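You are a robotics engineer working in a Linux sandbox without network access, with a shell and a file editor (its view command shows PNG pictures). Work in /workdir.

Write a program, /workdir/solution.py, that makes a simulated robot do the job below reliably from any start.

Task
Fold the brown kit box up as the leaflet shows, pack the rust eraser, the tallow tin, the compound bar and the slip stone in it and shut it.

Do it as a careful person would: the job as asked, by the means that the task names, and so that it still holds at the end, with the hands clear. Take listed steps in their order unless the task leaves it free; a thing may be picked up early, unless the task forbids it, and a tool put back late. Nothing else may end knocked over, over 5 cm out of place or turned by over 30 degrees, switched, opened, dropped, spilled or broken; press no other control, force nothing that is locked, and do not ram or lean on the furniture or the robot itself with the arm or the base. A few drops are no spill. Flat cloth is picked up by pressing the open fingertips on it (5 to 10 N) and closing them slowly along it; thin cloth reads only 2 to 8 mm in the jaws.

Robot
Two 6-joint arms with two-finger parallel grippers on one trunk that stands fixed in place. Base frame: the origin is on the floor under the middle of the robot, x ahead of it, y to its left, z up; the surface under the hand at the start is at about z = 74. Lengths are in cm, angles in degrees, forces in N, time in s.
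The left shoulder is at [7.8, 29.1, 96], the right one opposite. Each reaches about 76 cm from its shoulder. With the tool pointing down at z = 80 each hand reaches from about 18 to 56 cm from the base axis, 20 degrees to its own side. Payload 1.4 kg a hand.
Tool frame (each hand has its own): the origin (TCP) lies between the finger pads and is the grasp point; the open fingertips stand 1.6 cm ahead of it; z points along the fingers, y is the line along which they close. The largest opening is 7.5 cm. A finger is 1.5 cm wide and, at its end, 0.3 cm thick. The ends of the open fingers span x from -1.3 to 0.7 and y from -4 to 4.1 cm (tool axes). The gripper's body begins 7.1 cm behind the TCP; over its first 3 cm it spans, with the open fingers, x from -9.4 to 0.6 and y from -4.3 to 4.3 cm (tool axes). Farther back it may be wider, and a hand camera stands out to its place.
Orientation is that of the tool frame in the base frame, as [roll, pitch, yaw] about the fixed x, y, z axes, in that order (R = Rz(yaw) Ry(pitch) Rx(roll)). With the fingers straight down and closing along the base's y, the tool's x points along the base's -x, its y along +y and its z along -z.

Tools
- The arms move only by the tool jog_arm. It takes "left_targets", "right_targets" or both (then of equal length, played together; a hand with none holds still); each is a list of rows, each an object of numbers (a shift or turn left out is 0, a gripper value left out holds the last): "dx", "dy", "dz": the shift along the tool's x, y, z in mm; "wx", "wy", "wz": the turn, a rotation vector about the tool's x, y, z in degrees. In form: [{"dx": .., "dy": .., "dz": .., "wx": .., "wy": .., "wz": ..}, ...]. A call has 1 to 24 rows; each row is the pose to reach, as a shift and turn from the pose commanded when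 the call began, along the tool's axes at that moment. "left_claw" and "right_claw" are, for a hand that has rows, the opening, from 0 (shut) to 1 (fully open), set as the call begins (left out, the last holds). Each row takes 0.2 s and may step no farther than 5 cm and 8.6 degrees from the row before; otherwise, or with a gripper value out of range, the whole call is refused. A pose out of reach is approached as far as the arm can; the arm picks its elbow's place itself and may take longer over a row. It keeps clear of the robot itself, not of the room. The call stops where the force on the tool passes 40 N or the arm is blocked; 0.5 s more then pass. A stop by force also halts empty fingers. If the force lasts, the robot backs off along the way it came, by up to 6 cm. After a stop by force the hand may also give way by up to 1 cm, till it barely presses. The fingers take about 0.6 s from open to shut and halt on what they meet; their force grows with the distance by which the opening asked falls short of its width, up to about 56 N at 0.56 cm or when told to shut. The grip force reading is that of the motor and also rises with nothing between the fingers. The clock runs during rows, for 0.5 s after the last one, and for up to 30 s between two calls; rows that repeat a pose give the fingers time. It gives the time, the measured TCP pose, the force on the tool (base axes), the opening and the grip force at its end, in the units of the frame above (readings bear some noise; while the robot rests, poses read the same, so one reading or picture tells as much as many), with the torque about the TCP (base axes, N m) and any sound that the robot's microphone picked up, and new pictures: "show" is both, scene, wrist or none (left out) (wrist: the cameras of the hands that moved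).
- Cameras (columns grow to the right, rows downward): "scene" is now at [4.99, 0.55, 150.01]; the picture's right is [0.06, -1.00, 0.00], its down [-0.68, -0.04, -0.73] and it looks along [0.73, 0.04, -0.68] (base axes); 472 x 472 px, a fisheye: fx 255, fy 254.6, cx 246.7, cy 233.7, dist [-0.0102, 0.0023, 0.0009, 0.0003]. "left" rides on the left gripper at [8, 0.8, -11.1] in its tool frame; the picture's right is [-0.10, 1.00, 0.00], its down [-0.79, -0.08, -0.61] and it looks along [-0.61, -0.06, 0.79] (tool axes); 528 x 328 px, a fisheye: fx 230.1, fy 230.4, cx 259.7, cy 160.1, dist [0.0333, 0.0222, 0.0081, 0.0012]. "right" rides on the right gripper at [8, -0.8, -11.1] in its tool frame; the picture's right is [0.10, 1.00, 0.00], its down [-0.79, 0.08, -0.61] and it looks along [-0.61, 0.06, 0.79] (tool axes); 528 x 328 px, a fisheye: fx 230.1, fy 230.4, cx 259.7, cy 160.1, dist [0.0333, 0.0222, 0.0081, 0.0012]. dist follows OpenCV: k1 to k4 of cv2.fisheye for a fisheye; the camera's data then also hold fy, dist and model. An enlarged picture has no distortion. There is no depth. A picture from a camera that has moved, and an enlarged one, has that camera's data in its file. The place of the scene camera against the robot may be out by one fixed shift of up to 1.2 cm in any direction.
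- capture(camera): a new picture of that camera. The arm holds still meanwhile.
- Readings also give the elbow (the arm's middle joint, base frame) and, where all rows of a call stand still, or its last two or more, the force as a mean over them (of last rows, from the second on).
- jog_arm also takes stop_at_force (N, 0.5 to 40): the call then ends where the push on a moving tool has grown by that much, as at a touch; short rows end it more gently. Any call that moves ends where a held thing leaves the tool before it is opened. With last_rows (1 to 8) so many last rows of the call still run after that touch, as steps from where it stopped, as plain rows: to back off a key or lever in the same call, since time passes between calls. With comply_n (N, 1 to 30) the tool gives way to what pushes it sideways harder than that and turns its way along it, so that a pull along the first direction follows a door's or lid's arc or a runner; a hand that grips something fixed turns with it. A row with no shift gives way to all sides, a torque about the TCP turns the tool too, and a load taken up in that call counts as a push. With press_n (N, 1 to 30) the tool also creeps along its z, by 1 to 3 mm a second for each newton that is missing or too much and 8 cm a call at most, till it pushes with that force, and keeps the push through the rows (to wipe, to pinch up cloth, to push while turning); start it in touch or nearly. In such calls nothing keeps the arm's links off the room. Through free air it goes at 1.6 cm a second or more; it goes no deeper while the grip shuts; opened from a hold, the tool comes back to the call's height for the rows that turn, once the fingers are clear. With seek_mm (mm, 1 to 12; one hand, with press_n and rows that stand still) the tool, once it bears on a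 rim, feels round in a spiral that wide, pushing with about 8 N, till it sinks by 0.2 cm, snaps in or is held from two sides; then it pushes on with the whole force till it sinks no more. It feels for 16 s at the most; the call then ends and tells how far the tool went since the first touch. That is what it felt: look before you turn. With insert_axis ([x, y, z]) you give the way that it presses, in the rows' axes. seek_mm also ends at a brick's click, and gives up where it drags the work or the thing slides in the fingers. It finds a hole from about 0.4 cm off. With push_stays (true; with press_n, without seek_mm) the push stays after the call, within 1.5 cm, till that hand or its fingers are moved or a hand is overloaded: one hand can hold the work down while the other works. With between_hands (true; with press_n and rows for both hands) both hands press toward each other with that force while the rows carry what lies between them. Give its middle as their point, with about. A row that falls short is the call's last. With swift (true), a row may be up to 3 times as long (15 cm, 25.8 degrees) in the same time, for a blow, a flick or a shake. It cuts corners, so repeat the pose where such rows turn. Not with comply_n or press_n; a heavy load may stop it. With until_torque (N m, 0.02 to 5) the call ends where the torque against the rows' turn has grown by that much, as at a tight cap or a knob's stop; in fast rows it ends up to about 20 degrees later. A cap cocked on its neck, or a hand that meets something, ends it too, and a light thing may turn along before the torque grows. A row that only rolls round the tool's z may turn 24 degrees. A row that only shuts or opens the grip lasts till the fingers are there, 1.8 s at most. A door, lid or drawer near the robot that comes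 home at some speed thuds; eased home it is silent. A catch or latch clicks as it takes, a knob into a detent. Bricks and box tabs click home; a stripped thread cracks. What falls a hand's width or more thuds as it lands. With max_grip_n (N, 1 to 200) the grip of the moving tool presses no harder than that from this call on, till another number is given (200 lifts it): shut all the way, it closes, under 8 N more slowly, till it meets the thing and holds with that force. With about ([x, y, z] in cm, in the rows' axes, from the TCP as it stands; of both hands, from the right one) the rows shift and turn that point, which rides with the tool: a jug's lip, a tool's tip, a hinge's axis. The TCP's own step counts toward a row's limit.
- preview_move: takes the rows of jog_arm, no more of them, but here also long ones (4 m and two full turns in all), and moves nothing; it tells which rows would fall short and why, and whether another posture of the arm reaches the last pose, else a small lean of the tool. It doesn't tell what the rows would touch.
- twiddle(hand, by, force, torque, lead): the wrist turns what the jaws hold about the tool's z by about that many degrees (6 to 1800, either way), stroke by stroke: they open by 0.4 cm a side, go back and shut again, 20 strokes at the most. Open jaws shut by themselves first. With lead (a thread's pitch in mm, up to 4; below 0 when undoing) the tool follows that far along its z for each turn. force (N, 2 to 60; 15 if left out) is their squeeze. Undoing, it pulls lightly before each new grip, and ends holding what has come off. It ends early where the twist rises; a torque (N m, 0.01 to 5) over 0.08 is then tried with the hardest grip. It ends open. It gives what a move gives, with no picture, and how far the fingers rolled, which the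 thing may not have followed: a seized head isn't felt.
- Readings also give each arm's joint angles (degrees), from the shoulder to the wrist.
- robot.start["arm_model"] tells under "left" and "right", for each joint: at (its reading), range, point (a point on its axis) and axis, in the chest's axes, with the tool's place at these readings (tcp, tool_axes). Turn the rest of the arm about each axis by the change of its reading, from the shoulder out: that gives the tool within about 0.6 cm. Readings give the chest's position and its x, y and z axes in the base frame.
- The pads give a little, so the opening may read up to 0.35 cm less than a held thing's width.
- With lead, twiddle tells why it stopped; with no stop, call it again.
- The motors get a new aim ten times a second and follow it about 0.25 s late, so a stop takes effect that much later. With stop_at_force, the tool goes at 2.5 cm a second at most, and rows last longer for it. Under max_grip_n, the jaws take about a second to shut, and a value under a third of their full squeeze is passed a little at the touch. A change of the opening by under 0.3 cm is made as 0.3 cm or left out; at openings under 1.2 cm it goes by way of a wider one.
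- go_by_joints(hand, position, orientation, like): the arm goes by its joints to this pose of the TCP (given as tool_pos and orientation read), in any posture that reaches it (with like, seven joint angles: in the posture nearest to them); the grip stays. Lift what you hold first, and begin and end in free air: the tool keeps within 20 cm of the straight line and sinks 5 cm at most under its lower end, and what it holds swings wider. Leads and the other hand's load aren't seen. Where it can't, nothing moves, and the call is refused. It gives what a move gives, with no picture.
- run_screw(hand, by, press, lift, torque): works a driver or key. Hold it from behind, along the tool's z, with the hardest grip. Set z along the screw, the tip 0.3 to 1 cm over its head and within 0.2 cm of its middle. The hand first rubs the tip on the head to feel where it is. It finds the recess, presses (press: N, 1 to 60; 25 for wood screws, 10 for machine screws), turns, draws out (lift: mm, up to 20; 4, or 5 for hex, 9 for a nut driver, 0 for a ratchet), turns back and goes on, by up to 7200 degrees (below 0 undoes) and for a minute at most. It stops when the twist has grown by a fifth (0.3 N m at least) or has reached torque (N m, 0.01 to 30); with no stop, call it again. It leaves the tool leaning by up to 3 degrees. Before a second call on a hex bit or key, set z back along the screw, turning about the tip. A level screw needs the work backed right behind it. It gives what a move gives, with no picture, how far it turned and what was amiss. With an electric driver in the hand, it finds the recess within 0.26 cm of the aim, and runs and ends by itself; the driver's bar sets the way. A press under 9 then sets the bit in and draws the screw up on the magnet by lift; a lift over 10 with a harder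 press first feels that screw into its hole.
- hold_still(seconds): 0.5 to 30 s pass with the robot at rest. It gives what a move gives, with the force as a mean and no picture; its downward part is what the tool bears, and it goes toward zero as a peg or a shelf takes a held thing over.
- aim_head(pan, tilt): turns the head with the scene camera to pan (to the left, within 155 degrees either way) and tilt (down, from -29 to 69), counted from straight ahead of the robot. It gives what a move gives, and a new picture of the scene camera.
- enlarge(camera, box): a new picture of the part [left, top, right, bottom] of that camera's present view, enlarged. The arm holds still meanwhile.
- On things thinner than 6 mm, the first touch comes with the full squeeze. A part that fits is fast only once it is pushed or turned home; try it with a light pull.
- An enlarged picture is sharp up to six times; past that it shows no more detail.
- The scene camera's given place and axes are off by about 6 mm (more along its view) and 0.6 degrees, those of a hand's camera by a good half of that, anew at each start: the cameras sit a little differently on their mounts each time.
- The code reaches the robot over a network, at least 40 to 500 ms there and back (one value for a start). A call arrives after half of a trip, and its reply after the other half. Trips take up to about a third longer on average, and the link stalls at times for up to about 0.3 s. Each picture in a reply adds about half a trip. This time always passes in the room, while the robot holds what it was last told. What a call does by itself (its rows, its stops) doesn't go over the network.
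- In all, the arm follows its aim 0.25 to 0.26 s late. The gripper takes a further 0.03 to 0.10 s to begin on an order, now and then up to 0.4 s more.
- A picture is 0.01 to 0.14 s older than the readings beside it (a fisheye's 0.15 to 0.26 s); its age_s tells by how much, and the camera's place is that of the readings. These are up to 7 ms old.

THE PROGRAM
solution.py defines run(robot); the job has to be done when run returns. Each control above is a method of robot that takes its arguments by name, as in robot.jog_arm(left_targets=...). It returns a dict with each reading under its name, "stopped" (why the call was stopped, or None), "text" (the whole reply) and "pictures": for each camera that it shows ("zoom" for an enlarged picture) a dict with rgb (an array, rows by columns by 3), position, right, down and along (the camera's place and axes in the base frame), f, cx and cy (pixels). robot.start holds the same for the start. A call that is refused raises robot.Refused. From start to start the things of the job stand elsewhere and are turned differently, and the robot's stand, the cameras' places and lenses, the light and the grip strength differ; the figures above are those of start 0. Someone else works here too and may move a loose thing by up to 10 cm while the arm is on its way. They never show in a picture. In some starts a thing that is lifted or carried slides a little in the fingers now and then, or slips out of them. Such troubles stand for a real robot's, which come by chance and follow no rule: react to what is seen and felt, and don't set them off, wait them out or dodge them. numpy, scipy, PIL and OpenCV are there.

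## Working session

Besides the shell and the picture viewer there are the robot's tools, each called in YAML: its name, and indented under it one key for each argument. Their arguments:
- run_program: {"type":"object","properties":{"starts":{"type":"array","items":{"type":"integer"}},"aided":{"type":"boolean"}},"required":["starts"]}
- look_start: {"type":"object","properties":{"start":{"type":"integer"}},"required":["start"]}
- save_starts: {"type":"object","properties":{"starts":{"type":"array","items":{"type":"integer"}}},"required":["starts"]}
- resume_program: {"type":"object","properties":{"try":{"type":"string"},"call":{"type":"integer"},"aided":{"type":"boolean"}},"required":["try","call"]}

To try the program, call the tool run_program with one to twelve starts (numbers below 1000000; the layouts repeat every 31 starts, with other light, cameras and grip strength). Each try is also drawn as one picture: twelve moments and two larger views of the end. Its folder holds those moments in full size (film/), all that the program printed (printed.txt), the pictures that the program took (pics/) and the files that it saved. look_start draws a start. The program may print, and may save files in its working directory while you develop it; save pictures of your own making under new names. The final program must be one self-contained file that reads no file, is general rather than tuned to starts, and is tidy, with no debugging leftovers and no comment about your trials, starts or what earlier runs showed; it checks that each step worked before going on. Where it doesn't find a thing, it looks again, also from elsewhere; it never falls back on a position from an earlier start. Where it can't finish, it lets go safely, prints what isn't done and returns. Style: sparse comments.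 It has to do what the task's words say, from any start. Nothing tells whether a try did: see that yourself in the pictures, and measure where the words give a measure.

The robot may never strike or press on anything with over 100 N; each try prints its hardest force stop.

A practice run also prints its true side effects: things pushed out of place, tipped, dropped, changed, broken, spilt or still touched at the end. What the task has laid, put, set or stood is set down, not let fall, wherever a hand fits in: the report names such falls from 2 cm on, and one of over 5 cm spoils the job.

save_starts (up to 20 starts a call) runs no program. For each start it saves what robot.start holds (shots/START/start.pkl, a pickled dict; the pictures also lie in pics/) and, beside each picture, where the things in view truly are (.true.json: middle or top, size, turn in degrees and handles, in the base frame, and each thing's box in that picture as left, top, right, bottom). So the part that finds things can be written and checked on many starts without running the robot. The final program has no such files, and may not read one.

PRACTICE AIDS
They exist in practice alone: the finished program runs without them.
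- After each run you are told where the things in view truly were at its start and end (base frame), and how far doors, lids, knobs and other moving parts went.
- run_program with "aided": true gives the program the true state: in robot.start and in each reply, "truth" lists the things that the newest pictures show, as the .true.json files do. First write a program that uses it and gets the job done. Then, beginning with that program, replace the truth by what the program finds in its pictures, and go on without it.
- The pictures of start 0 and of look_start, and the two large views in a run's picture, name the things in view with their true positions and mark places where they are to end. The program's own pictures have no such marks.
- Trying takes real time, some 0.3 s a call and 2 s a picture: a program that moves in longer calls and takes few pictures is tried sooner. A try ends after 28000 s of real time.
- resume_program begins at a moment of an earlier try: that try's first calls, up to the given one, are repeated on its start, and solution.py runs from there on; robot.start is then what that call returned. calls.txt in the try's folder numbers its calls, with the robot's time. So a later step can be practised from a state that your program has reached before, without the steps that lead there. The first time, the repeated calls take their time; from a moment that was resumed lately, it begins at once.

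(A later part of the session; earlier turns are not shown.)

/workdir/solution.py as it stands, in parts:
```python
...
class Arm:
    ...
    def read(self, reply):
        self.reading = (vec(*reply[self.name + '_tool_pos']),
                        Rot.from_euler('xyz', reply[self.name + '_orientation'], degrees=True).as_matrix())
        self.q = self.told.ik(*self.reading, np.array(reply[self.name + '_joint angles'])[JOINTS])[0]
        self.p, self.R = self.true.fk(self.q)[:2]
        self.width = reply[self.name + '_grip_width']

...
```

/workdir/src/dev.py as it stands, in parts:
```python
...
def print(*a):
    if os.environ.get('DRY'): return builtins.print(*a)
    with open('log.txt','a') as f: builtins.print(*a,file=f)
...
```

View /tmp/m.png

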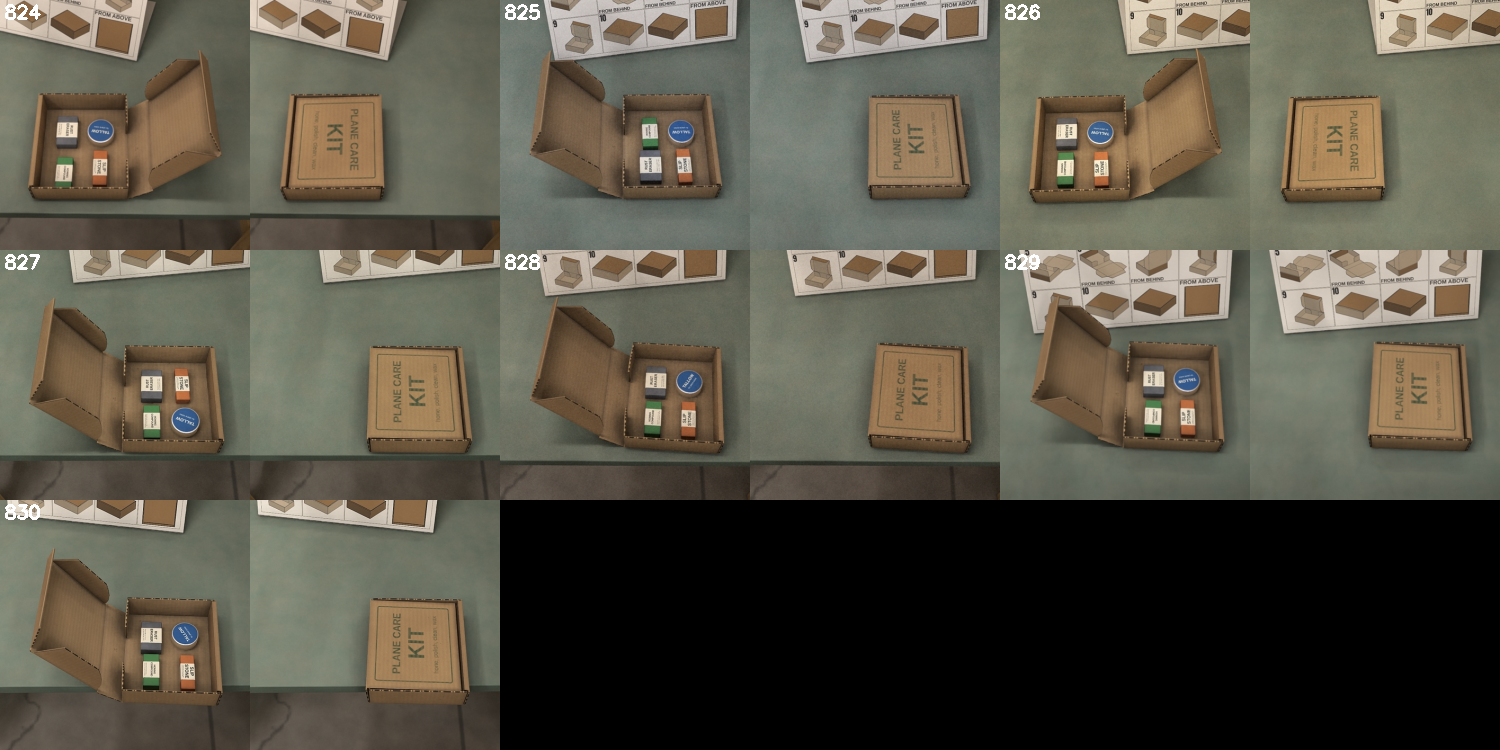

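```bash
cd /workdir && ls -l solution.py && wc -l solution.py && python3 -c "import ast;t=ast.parse(open('solution.py').read());print('run' in [n.name for n in t.body if isinstance(n,ast.FunctionDef)])" && grep -nE "truth|pickle|np\.load|imread|imwrite|[^_a-z.]open\(" solution.py; grep -nE "^(import|from) " solution.py
```

```text
-rw-r--r-- 1 agent agent 78028 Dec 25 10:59 solution.py
1551 solution.py
True
1:import numpy as np
2:import cv2
3:from scipy.ndimage import binary_fill_holes
4:from scipy.optimize import least_squares
5:from scipy.spatial.transform import Rotation as Rot
```

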